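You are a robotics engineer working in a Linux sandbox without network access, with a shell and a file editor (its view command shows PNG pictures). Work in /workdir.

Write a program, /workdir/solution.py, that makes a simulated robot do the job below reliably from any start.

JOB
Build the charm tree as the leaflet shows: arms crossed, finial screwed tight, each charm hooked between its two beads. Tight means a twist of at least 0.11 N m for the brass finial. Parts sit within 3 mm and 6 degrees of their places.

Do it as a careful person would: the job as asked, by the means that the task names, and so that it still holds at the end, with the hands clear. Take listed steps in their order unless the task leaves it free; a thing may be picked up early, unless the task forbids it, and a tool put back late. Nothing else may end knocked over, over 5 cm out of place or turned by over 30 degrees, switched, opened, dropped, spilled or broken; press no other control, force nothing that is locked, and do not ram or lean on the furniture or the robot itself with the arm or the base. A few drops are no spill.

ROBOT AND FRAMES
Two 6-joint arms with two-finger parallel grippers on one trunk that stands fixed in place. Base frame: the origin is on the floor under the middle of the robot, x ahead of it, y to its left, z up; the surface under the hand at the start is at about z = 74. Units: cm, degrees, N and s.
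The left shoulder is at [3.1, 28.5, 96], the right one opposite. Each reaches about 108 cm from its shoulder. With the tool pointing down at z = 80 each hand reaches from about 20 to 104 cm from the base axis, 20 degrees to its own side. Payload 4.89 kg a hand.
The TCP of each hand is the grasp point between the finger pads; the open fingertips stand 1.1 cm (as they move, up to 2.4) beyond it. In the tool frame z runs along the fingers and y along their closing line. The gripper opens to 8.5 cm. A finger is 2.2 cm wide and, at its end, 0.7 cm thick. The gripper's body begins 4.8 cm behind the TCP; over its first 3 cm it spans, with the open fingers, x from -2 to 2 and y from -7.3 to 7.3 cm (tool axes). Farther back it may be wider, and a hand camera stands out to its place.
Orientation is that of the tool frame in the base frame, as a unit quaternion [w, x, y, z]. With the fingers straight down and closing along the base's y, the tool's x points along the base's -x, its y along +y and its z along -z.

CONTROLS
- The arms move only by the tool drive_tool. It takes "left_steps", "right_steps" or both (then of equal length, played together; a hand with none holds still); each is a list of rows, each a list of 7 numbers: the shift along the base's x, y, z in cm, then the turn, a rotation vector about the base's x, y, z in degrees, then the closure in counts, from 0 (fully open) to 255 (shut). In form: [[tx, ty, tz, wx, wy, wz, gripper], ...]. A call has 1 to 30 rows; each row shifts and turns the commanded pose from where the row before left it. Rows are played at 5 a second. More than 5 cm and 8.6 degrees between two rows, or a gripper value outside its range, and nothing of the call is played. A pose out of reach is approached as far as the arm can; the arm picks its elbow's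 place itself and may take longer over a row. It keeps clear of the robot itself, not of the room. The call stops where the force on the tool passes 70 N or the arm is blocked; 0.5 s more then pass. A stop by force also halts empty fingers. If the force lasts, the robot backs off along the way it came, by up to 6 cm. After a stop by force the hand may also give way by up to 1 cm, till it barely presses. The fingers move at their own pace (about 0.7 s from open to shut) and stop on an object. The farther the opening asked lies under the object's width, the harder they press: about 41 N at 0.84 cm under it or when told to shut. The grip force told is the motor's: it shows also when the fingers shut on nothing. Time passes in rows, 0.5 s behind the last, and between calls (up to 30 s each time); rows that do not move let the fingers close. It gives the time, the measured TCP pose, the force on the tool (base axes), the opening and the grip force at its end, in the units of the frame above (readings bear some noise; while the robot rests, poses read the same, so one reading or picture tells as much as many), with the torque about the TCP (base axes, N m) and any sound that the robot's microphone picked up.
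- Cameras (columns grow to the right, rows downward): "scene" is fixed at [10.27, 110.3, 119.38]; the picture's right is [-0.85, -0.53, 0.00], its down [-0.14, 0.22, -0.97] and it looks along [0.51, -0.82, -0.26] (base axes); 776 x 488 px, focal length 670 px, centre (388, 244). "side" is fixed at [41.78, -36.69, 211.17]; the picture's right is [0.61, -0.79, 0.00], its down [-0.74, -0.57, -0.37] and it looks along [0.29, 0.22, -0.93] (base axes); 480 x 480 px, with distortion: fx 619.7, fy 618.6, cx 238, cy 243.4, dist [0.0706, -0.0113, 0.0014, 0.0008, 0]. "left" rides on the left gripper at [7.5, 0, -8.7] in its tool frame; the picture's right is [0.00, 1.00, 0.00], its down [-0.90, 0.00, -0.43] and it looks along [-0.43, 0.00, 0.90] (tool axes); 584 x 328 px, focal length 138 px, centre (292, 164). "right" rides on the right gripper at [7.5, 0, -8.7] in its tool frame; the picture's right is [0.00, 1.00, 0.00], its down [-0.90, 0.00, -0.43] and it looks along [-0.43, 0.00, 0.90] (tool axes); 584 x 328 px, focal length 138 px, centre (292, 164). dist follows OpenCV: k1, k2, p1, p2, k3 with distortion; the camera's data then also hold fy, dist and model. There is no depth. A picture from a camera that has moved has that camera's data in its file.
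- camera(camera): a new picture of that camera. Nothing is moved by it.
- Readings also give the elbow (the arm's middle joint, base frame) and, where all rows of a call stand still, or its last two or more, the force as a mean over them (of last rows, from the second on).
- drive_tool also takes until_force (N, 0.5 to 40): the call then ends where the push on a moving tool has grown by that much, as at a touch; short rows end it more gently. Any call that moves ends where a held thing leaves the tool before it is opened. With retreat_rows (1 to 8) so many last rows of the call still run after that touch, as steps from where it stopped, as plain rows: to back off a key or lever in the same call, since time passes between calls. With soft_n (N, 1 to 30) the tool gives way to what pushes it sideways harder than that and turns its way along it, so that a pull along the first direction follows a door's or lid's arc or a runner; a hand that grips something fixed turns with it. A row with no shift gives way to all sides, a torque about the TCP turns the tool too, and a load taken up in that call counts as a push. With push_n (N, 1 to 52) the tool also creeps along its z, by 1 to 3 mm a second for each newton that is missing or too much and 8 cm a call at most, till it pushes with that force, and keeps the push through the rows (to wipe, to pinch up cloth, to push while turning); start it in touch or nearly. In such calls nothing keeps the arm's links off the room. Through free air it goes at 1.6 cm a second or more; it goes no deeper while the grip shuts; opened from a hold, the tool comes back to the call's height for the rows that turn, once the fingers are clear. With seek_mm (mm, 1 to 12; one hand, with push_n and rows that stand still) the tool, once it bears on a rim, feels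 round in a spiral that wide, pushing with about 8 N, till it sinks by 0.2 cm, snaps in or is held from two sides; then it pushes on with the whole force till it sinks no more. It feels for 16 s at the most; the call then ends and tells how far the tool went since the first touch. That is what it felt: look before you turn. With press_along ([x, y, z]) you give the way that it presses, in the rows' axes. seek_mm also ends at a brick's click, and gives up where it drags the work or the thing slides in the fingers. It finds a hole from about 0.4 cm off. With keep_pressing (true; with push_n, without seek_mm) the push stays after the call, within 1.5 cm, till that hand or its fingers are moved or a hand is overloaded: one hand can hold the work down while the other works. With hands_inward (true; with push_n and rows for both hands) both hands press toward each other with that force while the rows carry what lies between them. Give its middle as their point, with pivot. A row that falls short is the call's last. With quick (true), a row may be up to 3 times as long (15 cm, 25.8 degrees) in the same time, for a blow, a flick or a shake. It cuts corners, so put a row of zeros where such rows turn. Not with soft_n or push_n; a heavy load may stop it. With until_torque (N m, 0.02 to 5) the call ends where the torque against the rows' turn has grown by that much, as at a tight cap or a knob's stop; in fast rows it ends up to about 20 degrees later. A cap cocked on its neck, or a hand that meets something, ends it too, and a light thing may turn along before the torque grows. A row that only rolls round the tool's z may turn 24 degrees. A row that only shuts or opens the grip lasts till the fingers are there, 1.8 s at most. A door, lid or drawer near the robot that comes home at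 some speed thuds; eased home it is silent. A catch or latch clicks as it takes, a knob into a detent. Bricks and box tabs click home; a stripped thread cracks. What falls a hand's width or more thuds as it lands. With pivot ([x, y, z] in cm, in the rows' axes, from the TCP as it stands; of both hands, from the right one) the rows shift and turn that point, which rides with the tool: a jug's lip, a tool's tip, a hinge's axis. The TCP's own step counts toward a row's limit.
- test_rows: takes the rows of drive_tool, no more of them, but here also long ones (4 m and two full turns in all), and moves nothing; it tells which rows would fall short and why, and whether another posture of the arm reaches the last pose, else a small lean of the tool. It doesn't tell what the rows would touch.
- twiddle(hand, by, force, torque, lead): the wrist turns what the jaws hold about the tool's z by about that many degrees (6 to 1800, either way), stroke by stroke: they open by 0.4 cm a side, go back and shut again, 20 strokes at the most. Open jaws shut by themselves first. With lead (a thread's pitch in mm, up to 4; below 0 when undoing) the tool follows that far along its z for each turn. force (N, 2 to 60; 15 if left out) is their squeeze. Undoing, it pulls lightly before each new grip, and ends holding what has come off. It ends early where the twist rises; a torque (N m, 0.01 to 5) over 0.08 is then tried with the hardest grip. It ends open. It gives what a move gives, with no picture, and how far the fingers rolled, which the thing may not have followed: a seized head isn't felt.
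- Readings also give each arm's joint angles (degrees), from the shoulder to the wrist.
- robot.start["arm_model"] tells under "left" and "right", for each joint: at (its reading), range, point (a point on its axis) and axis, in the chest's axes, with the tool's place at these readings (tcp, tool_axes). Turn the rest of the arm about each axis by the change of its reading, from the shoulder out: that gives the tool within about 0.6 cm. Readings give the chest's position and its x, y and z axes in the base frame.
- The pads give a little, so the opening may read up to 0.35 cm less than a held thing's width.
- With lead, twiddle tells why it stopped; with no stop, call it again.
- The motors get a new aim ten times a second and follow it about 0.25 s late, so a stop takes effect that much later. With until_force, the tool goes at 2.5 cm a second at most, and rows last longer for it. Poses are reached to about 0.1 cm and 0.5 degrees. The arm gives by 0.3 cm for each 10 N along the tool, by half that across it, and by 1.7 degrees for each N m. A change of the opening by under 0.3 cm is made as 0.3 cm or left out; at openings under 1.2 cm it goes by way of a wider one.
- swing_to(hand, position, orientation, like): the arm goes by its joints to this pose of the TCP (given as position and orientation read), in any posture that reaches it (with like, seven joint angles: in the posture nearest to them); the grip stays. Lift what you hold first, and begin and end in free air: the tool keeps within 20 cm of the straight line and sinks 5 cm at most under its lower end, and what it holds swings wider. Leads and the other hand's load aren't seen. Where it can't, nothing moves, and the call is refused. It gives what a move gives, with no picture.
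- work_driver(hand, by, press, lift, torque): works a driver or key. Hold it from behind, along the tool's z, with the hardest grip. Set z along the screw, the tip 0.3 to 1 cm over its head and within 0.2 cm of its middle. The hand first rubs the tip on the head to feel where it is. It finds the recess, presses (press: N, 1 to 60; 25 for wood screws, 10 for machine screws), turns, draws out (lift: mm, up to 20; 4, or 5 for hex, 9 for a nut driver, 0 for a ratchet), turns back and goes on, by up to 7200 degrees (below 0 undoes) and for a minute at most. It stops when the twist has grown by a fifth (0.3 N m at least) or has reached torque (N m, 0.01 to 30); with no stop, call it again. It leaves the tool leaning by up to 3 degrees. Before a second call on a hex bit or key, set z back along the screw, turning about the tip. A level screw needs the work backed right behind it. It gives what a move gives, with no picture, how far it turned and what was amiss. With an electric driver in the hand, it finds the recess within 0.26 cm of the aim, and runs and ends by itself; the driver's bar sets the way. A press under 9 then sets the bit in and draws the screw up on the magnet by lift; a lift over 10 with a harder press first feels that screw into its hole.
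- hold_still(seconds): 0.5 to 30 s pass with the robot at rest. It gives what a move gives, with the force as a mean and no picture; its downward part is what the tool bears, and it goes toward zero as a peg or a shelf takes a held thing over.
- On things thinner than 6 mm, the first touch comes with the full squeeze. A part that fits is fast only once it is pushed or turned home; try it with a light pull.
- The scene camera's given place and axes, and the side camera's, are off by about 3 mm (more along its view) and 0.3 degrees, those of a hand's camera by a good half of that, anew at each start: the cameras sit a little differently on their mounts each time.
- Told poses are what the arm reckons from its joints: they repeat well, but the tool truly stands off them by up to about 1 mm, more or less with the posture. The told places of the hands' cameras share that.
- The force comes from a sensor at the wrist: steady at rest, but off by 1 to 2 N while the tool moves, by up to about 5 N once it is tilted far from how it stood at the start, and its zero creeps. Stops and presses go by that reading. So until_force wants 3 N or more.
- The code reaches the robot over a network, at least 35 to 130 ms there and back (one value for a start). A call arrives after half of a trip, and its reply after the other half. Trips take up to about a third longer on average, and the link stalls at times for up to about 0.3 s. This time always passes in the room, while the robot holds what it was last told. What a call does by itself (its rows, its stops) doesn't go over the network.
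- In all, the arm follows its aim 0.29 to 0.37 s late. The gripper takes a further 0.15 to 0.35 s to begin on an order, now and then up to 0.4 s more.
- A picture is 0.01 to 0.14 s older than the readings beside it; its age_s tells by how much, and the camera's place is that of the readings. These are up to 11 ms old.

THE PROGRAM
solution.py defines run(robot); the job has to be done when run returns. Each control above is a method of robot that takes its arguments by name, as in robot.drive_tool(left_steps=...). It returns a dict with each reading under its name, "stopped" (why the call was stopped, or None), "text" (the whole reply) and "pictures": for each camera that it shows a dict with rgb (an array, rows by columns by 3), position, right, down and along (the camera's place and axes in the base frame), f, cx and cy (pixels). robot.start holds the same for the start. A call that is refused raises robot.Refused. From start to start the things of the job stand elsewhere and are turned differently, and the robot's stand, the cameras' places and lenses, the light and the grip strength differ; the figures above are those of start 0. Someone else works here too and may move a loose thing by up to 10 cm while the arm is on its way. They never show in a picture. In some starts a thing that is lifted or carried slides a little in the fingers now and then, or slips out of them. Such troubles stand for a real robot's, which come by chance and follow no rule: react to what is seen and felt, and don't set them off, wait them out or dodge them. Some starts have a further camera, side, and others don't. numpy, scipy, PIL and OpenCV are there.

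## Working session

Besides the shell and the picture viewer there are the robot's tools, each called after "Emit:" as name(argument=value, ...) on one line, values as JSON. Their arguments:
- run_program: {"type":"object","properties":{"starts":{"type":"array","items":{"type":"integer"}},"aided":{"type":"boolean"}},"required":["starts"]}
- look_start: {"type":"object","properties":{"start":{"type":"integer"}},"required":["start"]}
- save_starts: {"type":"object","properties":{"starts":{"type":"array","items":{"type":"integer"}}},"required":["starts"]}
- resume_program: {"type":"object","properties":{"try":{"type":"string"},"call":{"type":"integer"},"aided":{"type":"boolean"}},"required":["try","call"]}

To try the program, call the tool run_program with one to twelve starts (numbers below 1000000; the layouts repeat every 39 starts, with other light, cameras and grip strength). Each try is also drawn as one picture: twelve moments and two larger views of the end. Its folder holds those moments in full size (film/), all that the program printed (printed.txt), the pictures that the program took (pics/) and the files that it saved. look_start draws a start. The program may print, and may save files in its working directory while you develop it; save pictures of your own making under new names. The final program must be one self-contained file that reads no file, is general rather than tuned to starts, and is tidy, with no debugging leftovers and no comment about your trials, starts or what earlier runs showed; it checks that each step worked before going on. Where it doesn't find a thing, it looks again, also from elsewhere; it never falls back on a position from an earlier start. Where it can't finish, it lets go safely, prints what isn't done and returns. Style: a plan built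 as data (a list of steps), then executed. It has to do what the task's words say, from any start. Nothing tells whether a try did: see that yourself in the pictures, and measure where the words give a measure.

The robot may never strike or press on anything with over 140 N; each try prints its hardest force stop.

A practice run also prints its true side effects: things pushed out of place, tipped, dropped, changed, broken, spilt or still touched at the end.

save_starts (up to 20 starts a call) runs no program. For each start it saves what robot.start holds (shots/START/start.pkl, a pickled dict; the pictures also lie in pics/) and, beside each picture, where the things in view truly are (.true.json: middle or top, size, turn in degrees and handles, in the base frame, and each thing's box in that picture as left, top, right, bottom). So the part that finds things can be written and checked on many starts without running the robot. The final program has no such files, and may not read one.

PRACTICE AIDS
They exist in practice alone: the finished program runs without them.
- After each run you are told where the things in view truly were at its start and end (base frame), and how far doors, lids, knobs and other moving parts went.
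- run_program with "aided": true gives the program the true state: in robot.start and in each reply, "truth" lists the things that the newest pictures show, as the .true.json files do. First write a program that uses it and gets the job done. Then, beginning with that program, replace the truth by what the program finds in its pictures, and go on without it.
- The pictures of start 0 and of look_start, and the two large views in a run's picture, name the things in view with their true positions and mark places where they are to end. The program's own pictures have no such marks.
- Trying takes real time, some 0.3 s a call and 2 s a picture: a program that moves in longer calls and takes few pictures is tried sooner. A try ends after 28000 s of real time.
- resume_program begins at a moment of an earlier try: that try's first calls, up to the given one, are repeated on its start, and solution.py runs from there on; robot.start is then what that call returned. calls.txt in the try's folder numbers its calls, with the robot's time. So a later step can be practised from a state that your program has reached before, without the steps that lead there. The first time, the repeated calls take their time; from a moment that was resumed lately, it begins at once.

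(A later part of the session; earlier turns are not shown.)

Emit:
run_program(starts=[5002,5005,5008,5011,5014,5017,5020,5023,5026,5029,5032,5035])

```text
start 5002: the program ran to its end; ended at 876 s after 317 calls; force stops 0; side effects: none; picture: runs/034_start5002/film.png
truly, at the start (base frame, cm): round black foot middle [86.2, -1.8, 75.8], turned 123.0 degrees; red mast middle [103.6, 7.3, 85.8], turned -87.0 degrees; beaded arm middle [75.8, 24.2, 74.7], turned -86.0 degrees; beaded arm middle [81.9, 26.4, 74.7], turned -93.0 degrees; red spacer middle [95.7, 35.7, 76.0], turned 35.0 degrees; yellow pouch charm middle [90.1, -22.9, 79.9], turned -73.0 degrees; yellow pouch charm middle [85.7, -32.6, 79.9], turned -73.0 degrees; red ball charm middle [76.7, -27.0, 79.9], turned -73.0 degrees; red ball charm middle [96.8, -20.8, 79.9], turned -73.0 degrees; green pouch charm middle [92.4, -30.5, 79.9], turned -73.0 degrees; green pouch charm middle [83.4, -24.9, 79.9], turned -73.0 degrees; blue ball charm middle [79.0, -34.6, 79.9], turned -73.0 degrees; blue ball charm middle [99.1, -28.5, 79.9], turned -73.0 degrees; brass finial middle [96.2, 24.3, 75.7], turned -72.0 degrees; charm block middle [87.9, -27.7, 75.5], turned -73.0 degrees
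truly, at the end (base frame, cm): round black foot middle [78.0, -5.8, 75.8], turned 90.0 degrees; red mast middle [78.0, -5.8, 86.8], turned -89.0 degrees; beaded arm middle [78.0, -5.8, 96.2], turned 180.0 degrees; beaded arm middle [78.0, -5.8, 90.8], turned -90.0 degrees; red spacer middle [78.0, -5.8, 93.5], turned -26.0 degrees; yellow pouch charm middle [77.8, -11.6, 85.9], turned 0.0 degrees; yellow pouch charm middle [77.8, -0.2, 85.9], turned 0.0 degrees; red ball charm middle [78.1, 5.2, 85.9], turned 0.0 degrees; red ball charm middle [77.8, -17.1, 85.9], turned 0.0 degrees; green pouch charm middle [83.4, -5.7, 91.3], turned -91.0 degrees; green pouch charm middle [72.4, -5.9, 91.3], turned -90.0 degrees; blue ball charm middle [66.7, -5.9, 91.3], turned -90.0 degrees; blue ball charm middle [89.0, -6.0, 91.3], turned -90.0 degrees; brass finial middle [78.0, -5.8, 98.6], turned -145.0 degrees
The charm tree is built.

start 5005: the program ran to its end; ended at 1044 s after 383 calls; force stops 0; side effects: none; picture: runs/034_start5005/film.png
truly, at the start (base frame, cm): round black foot middle [82.9, -4.5, 75.8], turned -37.0 degrees; red mast middle [102.4, 14.6, 85.8], turned -73.0 degrees; beaded arm middle [73.5, 24.7, 74.7], turned -91.0 degrees; beaded arm middle [79.9, 25.1, 74.7], turned -87.0 degrees; red spacer middle [110.6, 23.9, 76.0], turned 37.0 degrees; yellow pouch charm middle [89.8, -25.2, 79.9], turned -86.0 degrees; yellow pouch charm middle [83.4, -33.7, 79.9], turned -86.0 degrees; red ball charm middle [75.8, -26.2, 79.9], turned -86.0 degrees; red ball charm middle [96.8, -24.7, 79.9], turned -86.0 degrees; green pouch charm middle [90.4, -33.2, 79.9], turned -86.0 degrees; green pouch charm middle [82.8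, -25.7, 79.9], turned -86.0 degrees; blue ball charm middle [76.4, -34.2, 79.9], turned -86.0 degrees; blue ball charm middle [97.3, -32.7, 79.9], turned -86.0 degrees; brass finial middle [93.4, 20.9, 75.7], turned -57.0 degrees; charm block middle [86.6, -29.4, 75.5], turned -86.0 degrees
truly, at the end (base frame, cm): round black foot middle [75.7, -4.6, 75.8], turned -45.0 degrees; red mast middle [75.7, -4.7, 86.8], turned -134.0 degrees; beaded arm middle [75.7, -4.6, 96.2], turned -135.0 degrees; beaded arm middle [75.7, -4.7, 90.8], turned -45.0 degrees; red spacer middle [75.7, -4.7, 93.5], turned -33.0 degrees; yellow pouch charm middle [79.9, -8.6, 85.9], turned 45.0 degrees; yellow pouch charm middle [71.8, -0.7, 85.9], turned 45.0 degrees; red ball charm middle [67.8, 3.1, 85.9], turned 45.0 degrees; red ball charm middle [83.7, -12.5, 85.9], turned 45.0 degrees; green pouch charm middle [79.6, -0.8, 91.3], turned -44.0 degrees; green pouch charm middle [71.6, -8.5, 91.3], turned -45.0 degrees; blue ball charm middle [67.7, -12.5, 91.3], turned -45.0 degrees; blue ball charm middle [83.6, 3.1, 91.3], turned -45.0 degrees; brass finial middle [75.7, -4.7, 98.6], turned 122.0 degrees
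finial: the finial is not where it should be
The charm tree is built.

start 5008: the program ran to its end; ended at 893 s after 343 calls; force stops 0; side effects: none; picture: runs/034_start5008/film.png
truly, at the start (base frame, cm): round black foot middle [69.8, -1.1, 75.8], turned 99.0 degrees; red mast middle [85.5, 18.6, 85.8], turned -82.0 degrees; beaded arm middle [65.2, 26.1, 74.7], turned -97.0 degrees; beaded arm middle [74.7, 28.1, 74.7], turned -84.0 degrees; red spacer middle [93.3, 38.7, 76.0], turned -175.0 degrees; yellow pouch charm middle [79.6, -19.1, 79.9], turned -87.0 degrees; yellow pouch charm middle [73.0, -27.5, 79.9], turned -87.0 degrees; red ball charm middle [65.6, -19.9, 79.9], turned -87.0 degrees; red ball charm middle [86.6, -18.7, 79.9], turned -87.0 degrees; green pouch charm middle [80.0, -27.1, 79.9], turned -87.0 degrees; green pouch charm middle [72.6, -19.5, 79.9], turned -87.0 degrees; blue ball charm middle [66.1, -27.9, 79.9], turned -87.0 degrees; blue ball charm middle [87.0, -26.6, 79.9], turned -87.0 degrees; brass finial middle [81.3, 31.0, 75.7], turned -35.0 degrees; charm block middle [76.3, -23.3, 75.5], turned -87.0 degrees; mast block middle [85.5, 18.6, 75.3], turned -82.0 degrees
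truly, at the end (base frame, cm): round black foot middle [74.0, 0.0, 75.8], turned 135.0 degrees; red mast middle [74.0, 0.0, 86.8], turned -136.0 degrees; beaded arm middle [74.0, 0.0, 96.2], turned -137.0 degrees; beaded arm middle [73.9, 0.0, 90.8], turned -47.0 degrees; red spacer middle [73.9, 0.1, 93.5], turned 155.0 degrees; yellow pouch charm middle [77.6, -4.1, 85.9], turned 43.0 degrees; yellow pouch charm middle [70.0, 4.2, 85.9], turned 43.0 degrees; red ball charm middle [66.5, 8.2, 85.9], turned 43.0 degrees; red ball charm middle [81.5, -8.3, 85.9], turned 43.0 degrees; green pouch charm middle [78.1, 3.8, 91.3], turned -47.0 degrees; green pouch charm middle [69.9, -3.8, 91.3], turned -47.0 degrees; blue ball charm middle [65.9, -7.7, 91.3], turned -47.0 degrees; blue ball charm middle [82.2, 7.6, 91.3], turned -47.0 degrees; brass finial middle [74.0, 0.0, 98.6], turned -121.0 degrees
finial: the finial is not where it should be
The charm tree is built.

start 5011: the program ran to its end; ended at 880 s after 315 calls; force stops 0; side effects: none; picture: runs/034_start5011/film.png
truly, at the start (base frame, cm): round black foot middle [72.6, 9.8, 75.8], turned 84.0 degrees; red mast middle [99.5, 24.0, 85.8], turned -112.0 degrees; beaded arm middle [80.4, 32.8, 74.7], turned -91.0 degrees; beaded arm middle [74.5, 36.8, 74.7], turned -91.0 degrees; red spacer middle [101.8, 39.8, 76.0], turned -1.0 degrees; yellow pouch charm middle [81.1, -7.1, 79.9], turned -97.0 degrees; yellow pouch charm middle [73.2, -14.2, 79.9], turned -97.0 degrees; red ball charm middle [67.2, -5.3, 79.9], turned -97.0 degrees; red ball charm middle [88.1, -8.0, 79.9], turned -97.0 degrees; green pouch charm middle [80.1, -15.1, 79.9], turned -97.0 degrees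; green pouch charm middle [74.2, -6.2, 79.9], turned -97.0 degrees; blue ball charm middle [66.2, -13.3, 79.9], turned -97.0 degrees; blue ball charm middle [87.1, -16.0, 79.9], turned -97.0 degrees; brass finial middle [90.0, 31.4, 75.7], turned -68.0 degrees; charm block middle [77.1, -10.7, 75.5], turned -97.0 degrees
truly, at the end (base frame, cm): round black foot middle [69.4, 8.9, 75.8], turned 45.0 degrees; red mast middle [69.4, 8.9, 86.8], turned -135.0 degrees; beaded arm middle [69.4, 8.9, 90.8], turned -46.0 degrees; beaded arm middle [69.4, 8.9, 96.2], turned -136.0 degrees; red spacer middle [69.4, 8.9, 93.5], turned -151.0 degrees; yellow pouch charm middle [73.4, 5.1, 85.9], turned 44.0 degrees; yellow pouch charm middle [65.4, 12.8, 85.9], turned 44.0 degrees; red ball charm middle [61.8, 17.0, 85.9], turned 44.0 degrees; red ball charm middle [77.2, 0.7, 85.9], turned 44.0 degrees; green pouch charm middle [65.5, 5.0, 91.3], turned -46.0 degrees; green pouch charm middle [73.7, 12.8, 91.3], turned -46.0 degrees; blue ball charm middle [77.6, 16.6, 91.3], turned -46.0 degrees; blue ball charm middle [61.4, 1.0, 91.3], turned -46.0 degrees; brass finial middle [69.4, 8.9, 98.6], turned -120.0 degrees
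The charm tree is built.

start 5014: the program ran to its end; ended at 957 s after 365 calls; force stops 0; side effects: none; picture: runs/034_start5014/film.png
truly, at the start (base frame, cm): round black foot middle [80.2, -0.1, 75.8], turned -2.0 degrees; red mast middle [94.4, 22.6, 85.8], turned -66.0 degrees; beaded arm middle [64.9, 26.0, 74.7], turned -82.0 degrees; beaded arm middle [74.8, 31.5, 74.7], turned -83.0 degrees; red spacer middle [86.2, 20.7, 76.0], turned 48.0 degrees; yellow pouch charm middle [81.3, -18.9, 79.9], turned -108.0 degrees; yellow pouch charm middle [72.1, -24.3, 79.9], turned -108.0 degrees; red ball charm middle [68.0, -14.5, 79.9], turned -108.0 degrees; red ball charm middle [88.0, -21.1, 79.9], turned -108.0 degrees; green pouch charm middle [78.8, -26.5, 79.9], turned -108.0 degrees; green pouch charm middle [74.7, -16.7, 79.9], turned -108.0 degrees; blue ball charm middle [65.5, -22.1, 79.9], turned -108.0 degrees; blue ball charm middle [85.4, -28.7, 79.9], turned -108.0 degrees; brass finial middle [94.5, 36.0, 75.7], turned -142.0 degrees; charm block middle [76.7, -21.6, 75.5], turned -108.0 degrees; mast block middle [94.4, 22.6, 75.3], turned -66.0 degrees
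truly, at the end (base frame, cm): round black foot middle [75.5, 4.5, 75.8], turned 45.0 degrees; red mast middle [75.6, 4.5, 86.8], turned -135.0 degrees; beaded arm middle [75.5, 4.6, 90.8], turned -45.0 degrees; beaded arm middle [75.6, 4.6, 96.2], turned -135.0 degrees; red spacer middle [75.5, 4.6, 93.5], turned 33.0 degrees; yellow pouch charm middle [79.7, 0.7, 85.9], turned 46.0 degrees; yellow pouch charm middle [71.6, 8.6, 85.9], turned 45.0 degrees; red ball charm middle [83.6, -3.2, 85.9], turned 45.0 degrees; red ball charm middle [67.8, 12.5, 85.9], turned 46.0 degrees; green pouch charm middle [71.5, 0.5, 91.3], turned -45.0 degrees; green pouch charm middle [79.6, 8.3, 91.3], turned -45.0 degrees; blue ball charm middle [83.5, 12.3, 91.3], turned -45.0 degrees; blue ball charm middle [67.5, -3.4, 91.3], turned -45.0 degrees; brass finial middle [75.6, 4.5, 98.6], turned 157.0 degrees
finial: the finial has slipped out
The charm tree is built.

start 5017: the program ran to its end; ended at 898 s after 330 calls; force stops 0; side effects: none; picture: runs/034_start5017/film.png
truly, at the start (base frame, cm): round black foot middle [77.1, 3.7, 75.8], turned -77.0 degrees; red mast middle [103.7, 23.4, 85.8], turned -62.0 degrees; beaded arm middle [65.6, 35.1, 74.7], turned -102.0 degrees; beaded arm middle [77.2, 26.6, 74.7], turned -113.0 degrees; red spacer middle [89.5, 10.8, 76.0], turned -125.0 degrees; yellow pouch charm middle [81.9, -15.2, 79.9], turned -81.0 degrees; yellow pouch charm middle [76.2, -24.2, 79.9], turned -81.0 degrees; red ball charm middle [68.1, -17.3, 79.9], turned -81.0 degrees; red ball charm middle [88.8, -14.1, 79.9], turned -81.0 degrees; green pouch charm middle [83.1, -23.1, 79.9], turned -81.0 degrees;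 green pouch charm middle [75.0, -16.3, 79.9], turned -81.0 degrees; blue ball charm middle [69.3, -25.2, 79.9], turned -81.0 degrees; blue ball charm middle [90.0, -22.1, 79.9], turned -81.0 degrees; brass finial middle [87.8, 40.7, 75.7], turned -88.0 degrees; charm block middle [79.1, -19.7, 75.5], turned -81.0 degrees
truly, at the end (base frame, cm): round black foot middle [72.9, 3.0, 75.8], turned -45.0 degrees; red mast middle [72.9, 3.0, 86.8], turned -135.0 degrees; beaded arm middle [72.9, 2.9, 90.8], turned -45.0 degrees; beaded arm middle [72.9, 3.0, 96.2], turned -135.0 degrees; red spacer middle [72.9, 3.0, 93.5], turned -140.0 degrees; yellow pouch charm middle [77.1, -1.1, 85.9], turned 45.0 degrees; yellow pouch charm middle [69.1, 7.0, 85.9], turned 45.0 degrees; red ball charm middle [65.2, 10.8, 85.9], turned 45.0 degrees; red ball charm middle [80.9, -5.0, 85.9], turned 45.0 degrees; green pouch charm middle [76.9, 6.8, 91.3], turned -45.0 degrees; green pouch charm middle [69.1, -1.1, 91.3], turned -45.0 degrees; blue ball charm middle [64.9, -5.0, 91.3], turned -45.0 degrees; blue ball charm middle [80.9, 10.7, 91.3], turned -45.0 degrees; brass finial middle [72.9, 3.0, 98.6], turned -159.0 degrees
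The charm tree is built.

start 5020: the program ran to its end; ended at 944 s after 338 calls; force stops 0; side effects: none; picture: runs/034_start5020/film.png
truly, at the start (base frame, cm): round black foot middle [86.0, 2.4, 75.8], turned 16.0 degrees; red mast middle [90.4, 31.6, 85.8], turned -107.0 degrees; beaded arm middle [73.1, 35.7, 74.7], turned -88.0 degrees; beaded arm middle [79.6, 29.0, 74.7], turned -89.0 degrees; red spacer middle [71.4, 6.4, 76.0], turned 133.0 degrees; yellow pouch charm middle [85.9, -15.9, 79.9], turned -106.0 degrees; yellow pouch charm middle [76.9, -21.7, 79.9], turned -106.0 degrees; red ball charm middle [72.4, -12.0, 79.9], turned -106.0 degrees; red ball charm middle [92.6, -17.9, 79.9], turned -106.0 degrees; green pouch charm middle [83.7, -23.6, 79.9], turned -106.0 degrees; green pouch charm middle [79.2, -14.0, 79.9], turned -106.0 degrees; blue ball charm middle [70.2, -19.7, 79.9], turned -106.0 degrees; blue ball charm middle [90.4, -25.5, 79.9], turned -106.0 degrees; brass finial middle [98.3, 33.5, 75.7], turned -85.0 degrees; charm block middle [81.4, -18.8, 75.5], turned -106.0 degrees; mast block middle [90.4, 31.6, 75.3], turned -107.0 degrees
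truly, at the end (base frame, cm): round black foot middle [75.9, 3.1, 75.8], turned 45.0 degrees; red mast middle [75.9, 3.1, 86.8], turned -134.0 degrees; beaded arm middle [75.9, 3.1, 90.8], turned -44.0 degrees; beaded arm middle [75.9, 3.1, 96.2], turned -135.0 degrees; red spacer middle [75.9, 3.1, 93.5], turned 132.0 degrees; yellow pouch charm middle [80.0, -1.0, 85.9], turned 46.0 degrees; yellow pouch charm middle [71.8, 7.0, 85.9], turned 46.0 degrees; red ball charm middle [84.2, -4.6, 85.9], turned 46.0 degrees; red ball charm middle [67.6, 10.9, 85.9], turned 46.0 degrees; green pouch charm middle [79.9, 7.0, 91.3], turned -45.0 degrees; green pouch charm middle [72.0, -1.0, 91.3], turned -45.0 degrees; blue ball charm middle [83.8, 10.9, 91.3], turned -45.0 degrees; blue ball charm middle [68.1, -5.0, 91.3], turned -45.0 degrees; brass finial middle [75.9, 3.1, 98.6], turned -148.0 degrees
The charm tree is built.

start 5023: the program ran to its end; ended at 879 s after 312 calls; force stops 0; side effects: none; picture: runs/034_start5023/film.png
truly, at the start (base frame, cm): round black foot middle [82.0, -4.5, 75.8], turned -148.0 degrees; red mast middle [101.1, 6.4, 85.8], turned -99.0 degrees; beaded arm middle [70.9, 25.2, 74.7], turned -82.0 degrees; beaded arm middle [79.9, 23.1, 74.7], turned -79.0 degrees; red spacer middle [88.0, 27.6, 76.0], turned -32.0 degrees; yellow pouch charm middle [83.4, -24.0, 79.9], turned -77.0 degrees; yellow pouch charm middle [78.5, -33.4, 79.9], turned -77.0 degrees; red ball charm middle [69.8, -27.2, 79.9], turned -77.0 degrees; red ball charm middle [90.3, -22.4, 79.9], turned -77.0 degrees; green pouch charm middle [85.3, -31.8, 79.9], turned -77.0 degrees; green pouch charm middle [76.6, -25.6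, 79.9], turned -77.0 degrees; blue ball charm middle [71.6, -35.0, 79.9], turned -77.0 degrees; blue ball charm middle [92.1, -30.2, 79.9], turned -77.0 degrees; brass finial middle [107.1, 28.0, 75.7], turned 106.0 degrees; charm block middle [80.9, -28.7, 75.5], turned -77.0 degrees
truly, at the end (base frame, cm): round black foot middle [75.9, 0.0, 75.8], turned -135.0 degrees; red mast middle [75.9, 0.0, 86.8], turned -135.0 degrees; beaded arm middle [75.9, 0.0, 96.2], turned -136.0 degrees; beaded arm middle [75.9, 0.0, 90.8], turned -45.0 degrees; red spacer middle [75.9, 0.0, 93.5], turned -47.0 degrees; yellow pouch charm middle [79.9, -4.0, 85.9], turned 44.0 degrees; yellow pouch charm middle [71.9, 4.2, 85.9], turned 44.0 degrees; red ball charm middle [68.2, 8.0, 85.9], turned 45.0 degrees; red ball charm middle [83.8, -7.9, 85.9], turned 45.0 degrees; green pouch charm middle [80.0, 3.8, 91.3], turned -45.0 degrees; green pouch charm middle [72.0, -4.0, 91.3], turned -46.0 degrees; blue ball charm middle [67.9, -8.0, 91.3], turned -46.0 degrees; blue ball charm middle [83.8, 7.6, 91.3], turned -45.0 degrees; brass finial middle [75.9, 0.0, 98.6], turned -22.0 degrees
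The charm tree is built.

start 5026: the program ran to its end; ended at 1285 s after 462 calls; force stops 0; side effects: none; picture: runs/034_start5026/film.png
truly, at the start (base frame, cm): round black foot middle [72.3, 7.7, 75.8], turned 96.0 degrees; red mast middle [98.2, 18.2, 85.8], turned -62.0 degrees; beaded arm middle [66.2, 39.4, 74.7], turned -109.0 degrees; beaded arm middle [78.1, 35.2, 74.7], turned -84.0 degrees; red spacer middle [93.9, 28.2, 76.0], turned 1.0 degrees; yellow pouch charm middle [82.0, -9.6, 79.9], turned -84.0 degrees; yellow pouch charm middle [76.0, -18.4, 79.9], turned -84.0 degrees; red ball charm middle [68.1, -11.2, 79.9], turned -84.0 degrees; red ball charm middle [89.0, -8.9, 79.9], turned -84.0 degrees; green pouch charm middle [82.9, -17.6, 79.9], turned -84.0 degrees; green pouch charm middle [75.1, -10.4, 79.9], turned -84.0 degrees; blue ball charm middle [69.0, -19.2, 79.9], turned -84.0 degrees; blue ball charm middle [89.9, -16.8, 79.9], turned -84.0 degrees; brass finial middle [84.6, 40.8, 75.7], turned -117.0 degrees; charm block middle [79.0, -14.0, 75.5], turned -84.0 degrees
truly, at the end (base frame, cm): round black foot middle [70.9, 7.4, 75.8], turned 135.0 degrees; red mast middle [70.9, 7.4, 86.8], turned -136.0 degrees; beaded arm middle [70.9, 7.4, 96.2], turned -137.0 degrees; beaded arm middle [70.9, 7.4, 90.8], turned -46.0 degrees; red spacer middle [70.9, 7.4, 93.5], turned -16.0 degrees; yellow pouch charm middle [74.9, 3.4, 85.9], turned 44.0 degrees; yellow pouch charm middle [67.0, 11.5, 85.9], turned 44.0 degrees; red ball charm middle [63.3, 15.6, 85.9], turned 44.0 degrees; red ball charm middle [78.6, -0.7, 85.9], turned 45.0 degrees; green pouch charm middle [75.0, 11.1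, 91.3], turned -46.0 degrees; green pouch charm middle [66.9, 3.5, 91.3], turned -47.0 degrees; blue ball charm middle [69.0, -19.2, 79.9], turned -84.0 degrees; blue ball charm middle [79.7, -0.9, 75.7], turned -51.0 degrees; brass finial middle [70.9, 7.4, 98.6], turned -177.0 degrees
first blue charm: the blue charm has slipped out
first blue charm: no blue charm is seen that can be brought to its place
first blue charm: no blue charm is seen that can be brought to its place
first blue charm: no blue charm is seen that can be brought to its place
first blue charm: no blue charm is seen that can be brought to its place
first blue charm: no blue charm is seen that can be brought to its place
Not done: first blue charm, second blue charm, inspection

start 5029: the program ran to its end; ended at 836 s after 327 calls; force stops 0; side effects: none; picture: runs/034_start5029/film.png
truly, at the start (base frame, cm): round black foot middle [80.6, 2.1, 75.8], turned -122.0 degrees; red mast middle [86.2, 19.4, 85.8], turned -82.0 degrees; beaded arm middle [63.9, 25.1, 74.7], turned -90.0 degrees; beaded arm middle [74.6, 32.5, 74.7], turned -79.0 degrees; red spacer middle [69.6, 16.2, 76.0], turned 88.0 degrees; yellow pouch charm middle [84.1, -16.3, 79.9], turned -94.0 degrees; yellow pouch charm middle [76.7, -23.8, 79.9], turned -94.0 degrees; red ball charm middle [70.2, -15.4, 79.9], turned -94.0 degrees; red ball charm middle [91.1, -16.7, 79.9], turned -94.0 degrees; green pouch charm middle [83.6, -24.2, 79.9], turned -94.0 degrees; green pouch charm middle [77.2, -15.8, 79.9], turned -94.0 degrees; blue ball charm middle [69.7, -23.4, 79.9], turned -94.0 degrees; blue ball charm middle [90.6, -24.7, 79.9], turned -94.0 degrees; brass finial middle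 [97.7, 22.0, 75.7], turned -74.0 degrees; mast block middle [86.2, 19.4, 75.3], turned -82.0 degrees; charm block middle [80.4, -20.0, 75.5], turned -94.0 degrees
truly, at the end (base frame, cm): round black foot middle [75.4, 0.0, 75.8], turned -135.0 degrees; red mast middle [75.4, -0.1, 86.8], turned -135.0 degrees; beaded arm middle [75.4, -0.1, 96.2], turned -136.0 degrees; beaded arm middle [75.4, -0.1, 90.8], turned -46.0 degrees; red spacer middle [75.3, -0.1, 93.5], turned 44.0 degrees; yellow pouch charm middle [79.4, -4.3, 85.9], turned 44.0 degrees; yellow pouch charm middle [71.7, 4.0, 85.9], turned 45.0 degrees; red ball charm middle [67.6, 7.9, 85.9], turned 44.0 degrees; red ball charm middle [83.5, -8.1, 85.9], turned 44.0 degrees; green pouch charm middle [79.5, 3.8, 91.3], turned -45.0 degrees; green pouch charm middle [71.2, -3.9, 91.3], turned -46.0 degrees; blue ball charm middle [67.4, -8.0, 91.3], turned -46.0 degrees; blue ball charm middle [83.3, 7.5, 91.3], turned -46.0 degrees; brass finial middle [75.4, -0.1, 98.6], turned -127.0 degrees
The charm tree is built.

start 5032: the program ran to its end; ended at 918 s after 316 calls; force stops 0; side effects: none; picture: runs/034_start5032/film.png
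truly, at the start (base frame, cm): round black foot middle [88.4, -7.8, 75.8], turned 42.0 degrees; red mast middle [107.4, 11.3, 85.8], turned -97.0 degrees; beaded arm middle [69.7, 17.1, 74.7], turned -83.0 degrees; beaded arm middle [84.0, 19.4, 74.7], turned -99.0 degrees; red spacer middle [93.5, 12.9, 76.0], turned -145.0 degrees; yellow pouch charm middle [89.0, -26.5, 79.9], turned -100.0 degrees; yellow pouch charm middle [80.8, -33.2, 79.9], turned -100.0 degrees; red ball charm middle [75.2, -24.1, 79.9], turned -100.0 degrees; red ball charm middle [95.9, -27.6, 79.9], turned -100.0 degrees; green pouch charm middle [87.7, -34.3, 79.9], turned -100.0 degrees; green pouch charm middle [82.1, -25.3, 79.9], turned -100.0 degrees; blue ball charm middle [73.9, -32.0, 79.9], turned -100.0 degrees; blue ball charm middle [94.6, -35.5, 79.9], turned -100.0 degrees; brass finial middle [96.2, 19.1, 75.7], turned 74.0 degrees; charm block middle [84.9, -29.8, 75.5], turned -100.0 degrees
truly, at the end (base frame, cm): round black foot middle [72.9, -7.7, 75.8], turned -45.0 degrees; red mast middle [72.9, -7.7, 86.8], turned -135.0 degrees; beaded arm middle [72.9, -7.7, 96.2], turned -136.0 degrees; beaded arm middle [72.9, -7.7, 90.8], turned -45.0 degrees; red spacer middle [72.9, -7.7, 93.5], turned -175.0 degrees; yellow pouch charm middle [77.0, -11.6, 85.9], turned 45.0 degrees; yellow pouch charm middle [69.0, -3.6, 85.9], turned 45.0 degrees; red ball charm middle [65.2, 0.3, 85.9], turned 45.0 degrees; red ball charm middle [80.7, -15.5, 85.9], turned 45.0 degrees; green pouch charm middle [76.9, -4.0, 91.3], turned -46.0 degrees; green pouch charm middle [69.0, -11.7, 91.3], turned -46.0 degrees; blue ball charm middle [65.0, -15.5, 91.3], turned -45.0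 degrees; blue ball charm middle [80.9, 0.0, 91.3], turned -45.0 degrees; brass finial middle [72.9, -7.7, 98.6], turned 6.0 degrees
The charm tree is built.

start 5035: the program ran to its end; ended at 883 s after 312 calls; force stops 0; side effects: none; picture: runs/034_start5035/film.png
truly, at the start (base frame, cm): round black foot middle [79.6, 2.1, 75.8], turned -162.0 degrees; red mast middle [107.7, 14.2, 85.8], turned -87.0 degrees; beaded arm middle [69.8, 28.7, 74.7], turned -85.0 degrees; beaded arm middle [77.9, 31.2, 74.7], turned -103.0 degrees; red spacer middle [100.7, 24.2, 76.0], turned -157.0 degrees; yellow pouch charm middle [88.0, -20.2, 79.9], turned -96.0 degrees; yellow pouch charm middle [80.1, -27.4, 79.9], turned -96.0 degrees; red ball charm middle [74.1, -18.7, 79.9], turned -96.0 degrees; red ball charm middle [94.9, -21.0, 79.9], turned -96.0 degrees; green pouch charm middle [87.1, -28.1, 79.9], turned -96.0 degrees; green pouch charm middle [81.0, -19.4, 79.9], turned -96.0 degrees; blue ball charm middle [73.2, -26.6, 79.9], turned -96.0 degrees; blue ball charm middle [94.1, -28.9, 79.9], turned -96.0 degrees; brass finial middle [86.5, 33.8, 75.7], turned -97.0 degrees; charm block middle [84.1, -23.8, 75.5], turned -96.0 degrees
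truly, at the end (base frame, cm): round black foot middle [73.0, -3.0, 75.8], turned -135.0 degrees; red mast middle [72.9, -3.0, 86.8], turned -136.0 degrees; beaded arm middle [73.0, -3.0, 90.8], turned -46.0 degrees; beaded arm middle [72.9, -3.0, 96.2], turned -136.0 degrees; red spacer middle [72.9, -3.0, 93.5], turned -175.0 degrees; yellow pouch charm middle [77.0, -7.0, 85.9], turned 44.0 degrees; yellow pouch charm middle [69.2, 1.1, 85.9], turned 44.0 degrees; red ball charm middle [65.2, 5.1, 85.9], turned 44.0 degrees; red ball charm middle [80.9, -10.9, 85.9], turned 45.0 degrees; green pouch charm middle [77.1, 0.9, 91.3], turned -46.0 degrees; green pouch charm middle [69.1, -6.9, 91.3], turned -45.0 degrees; blue ball charm middle [64.8, -10.7, 91.3], turned -46.0 degrees; blue ball charm middle [81.0, 4.8, 91.3], turned -46.0 degrees; brass finial middle [72.9, -3.0, 98.6], turned -165.0 degrees
The charm tree is built.
```

View /workdir/runs/034_start5026/film.png

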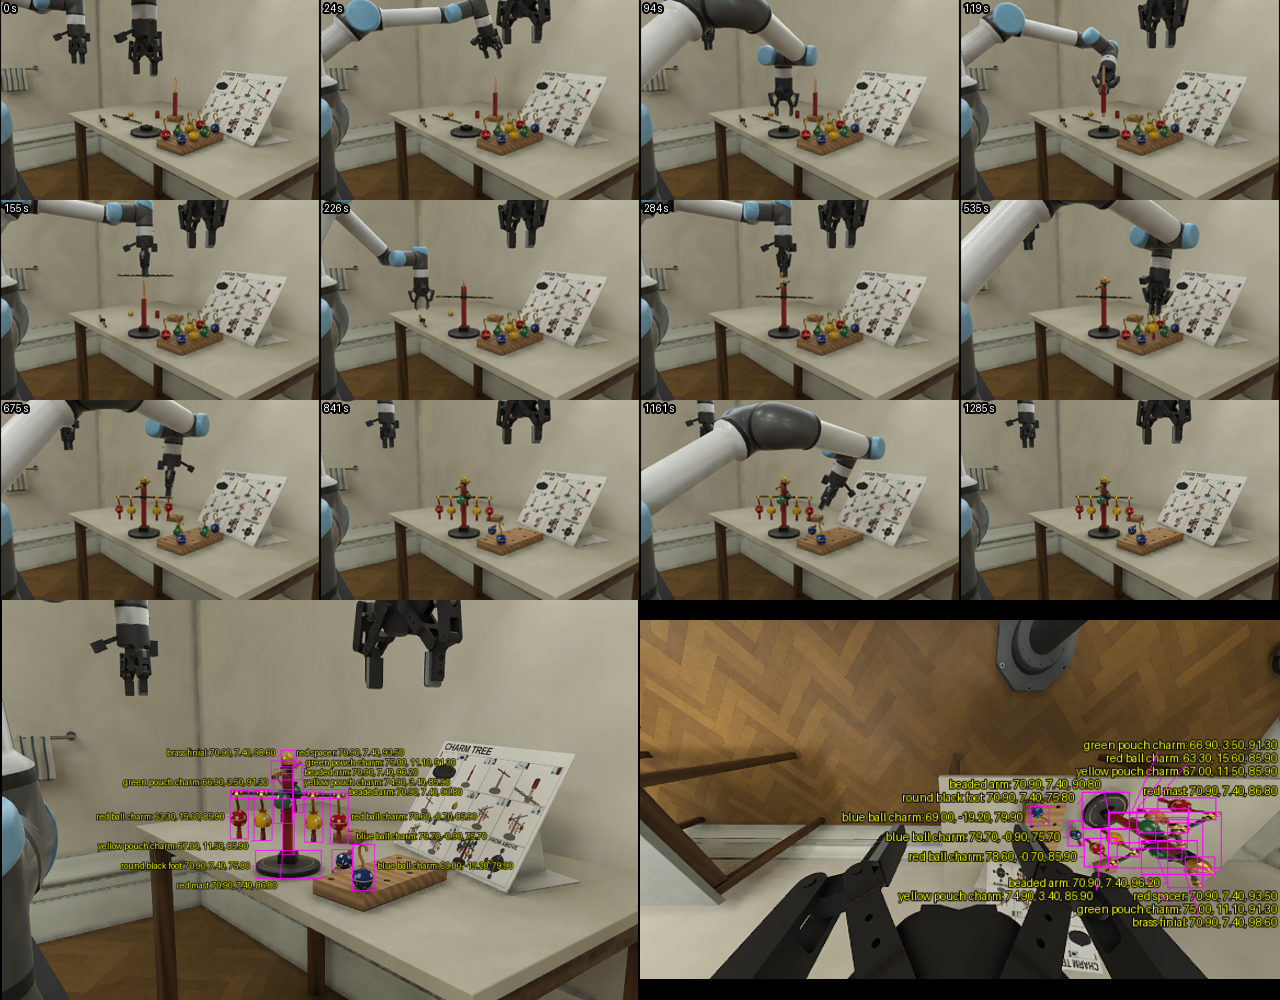

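```bash
cd /workdir; ls runs/034_start5026/pics | tail -90 | tr '\n' ' '; grep -n -i "left the tool" -B6 -A12 runs/034_start5026/calls.txt | cut -c1-260 | head -60; tail -5 runs/034_start5026/calls.txt | cut -c1-200
```

```text
400_left.json 400_left.png 402_left.json 402_left.png 404_left.json 404_left.png 406_left.json 406_left.png 408_left.json 408_left.png 410_left.json 410_left.png 413_right.json 413_right.png 415_right.json 415_right.png 417_right.json 417_right.png 420_right.json 420_right.png 423_left.json 423_left.png 426_right.json 426_right.png 429_right.json 429_right.png 431_right.json 431_right.png 434_left.json 434_left.png 436_left.json 436_left.png 438_left.json 438_left.png 440_left.json 440_left.png 443_left.json 443_left.png 445_left.json 445_left.png 447_left.json 447_left.png 450_right.json 450_right.png 452_right.json 452_right.png 454_right.json 454_right.png 456_right.json 456_right.png 459_left.json 459_left.png 462_right.json 462_right.png 466_right.json 466_right.png 468_right.json 468_right.png 471_left.json 471_left.png 473_left.json 473_left.png 475_left.json 475_left.png 477_left.json 477_left.png 480_right.json 480_right.png 482_right.json 482_right.png 485_left.json 485_left.png 490_right.json 490_right.png 492_right.json 492_right.png 495_left.json 495_left.png 497_left.json 497_left.png 499_left.json 499_left.png 501_left.json 501_left.png 504_right.json 504_right.png 506_right.json 506_right.png 509_left.json 509_left.png 458 1267.6 s drive_tool
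459 1273.7 s drive_tool
460 1273.8 s camera
461 1278.8 s drive_tool
462 1284.5 s drive_tool
```

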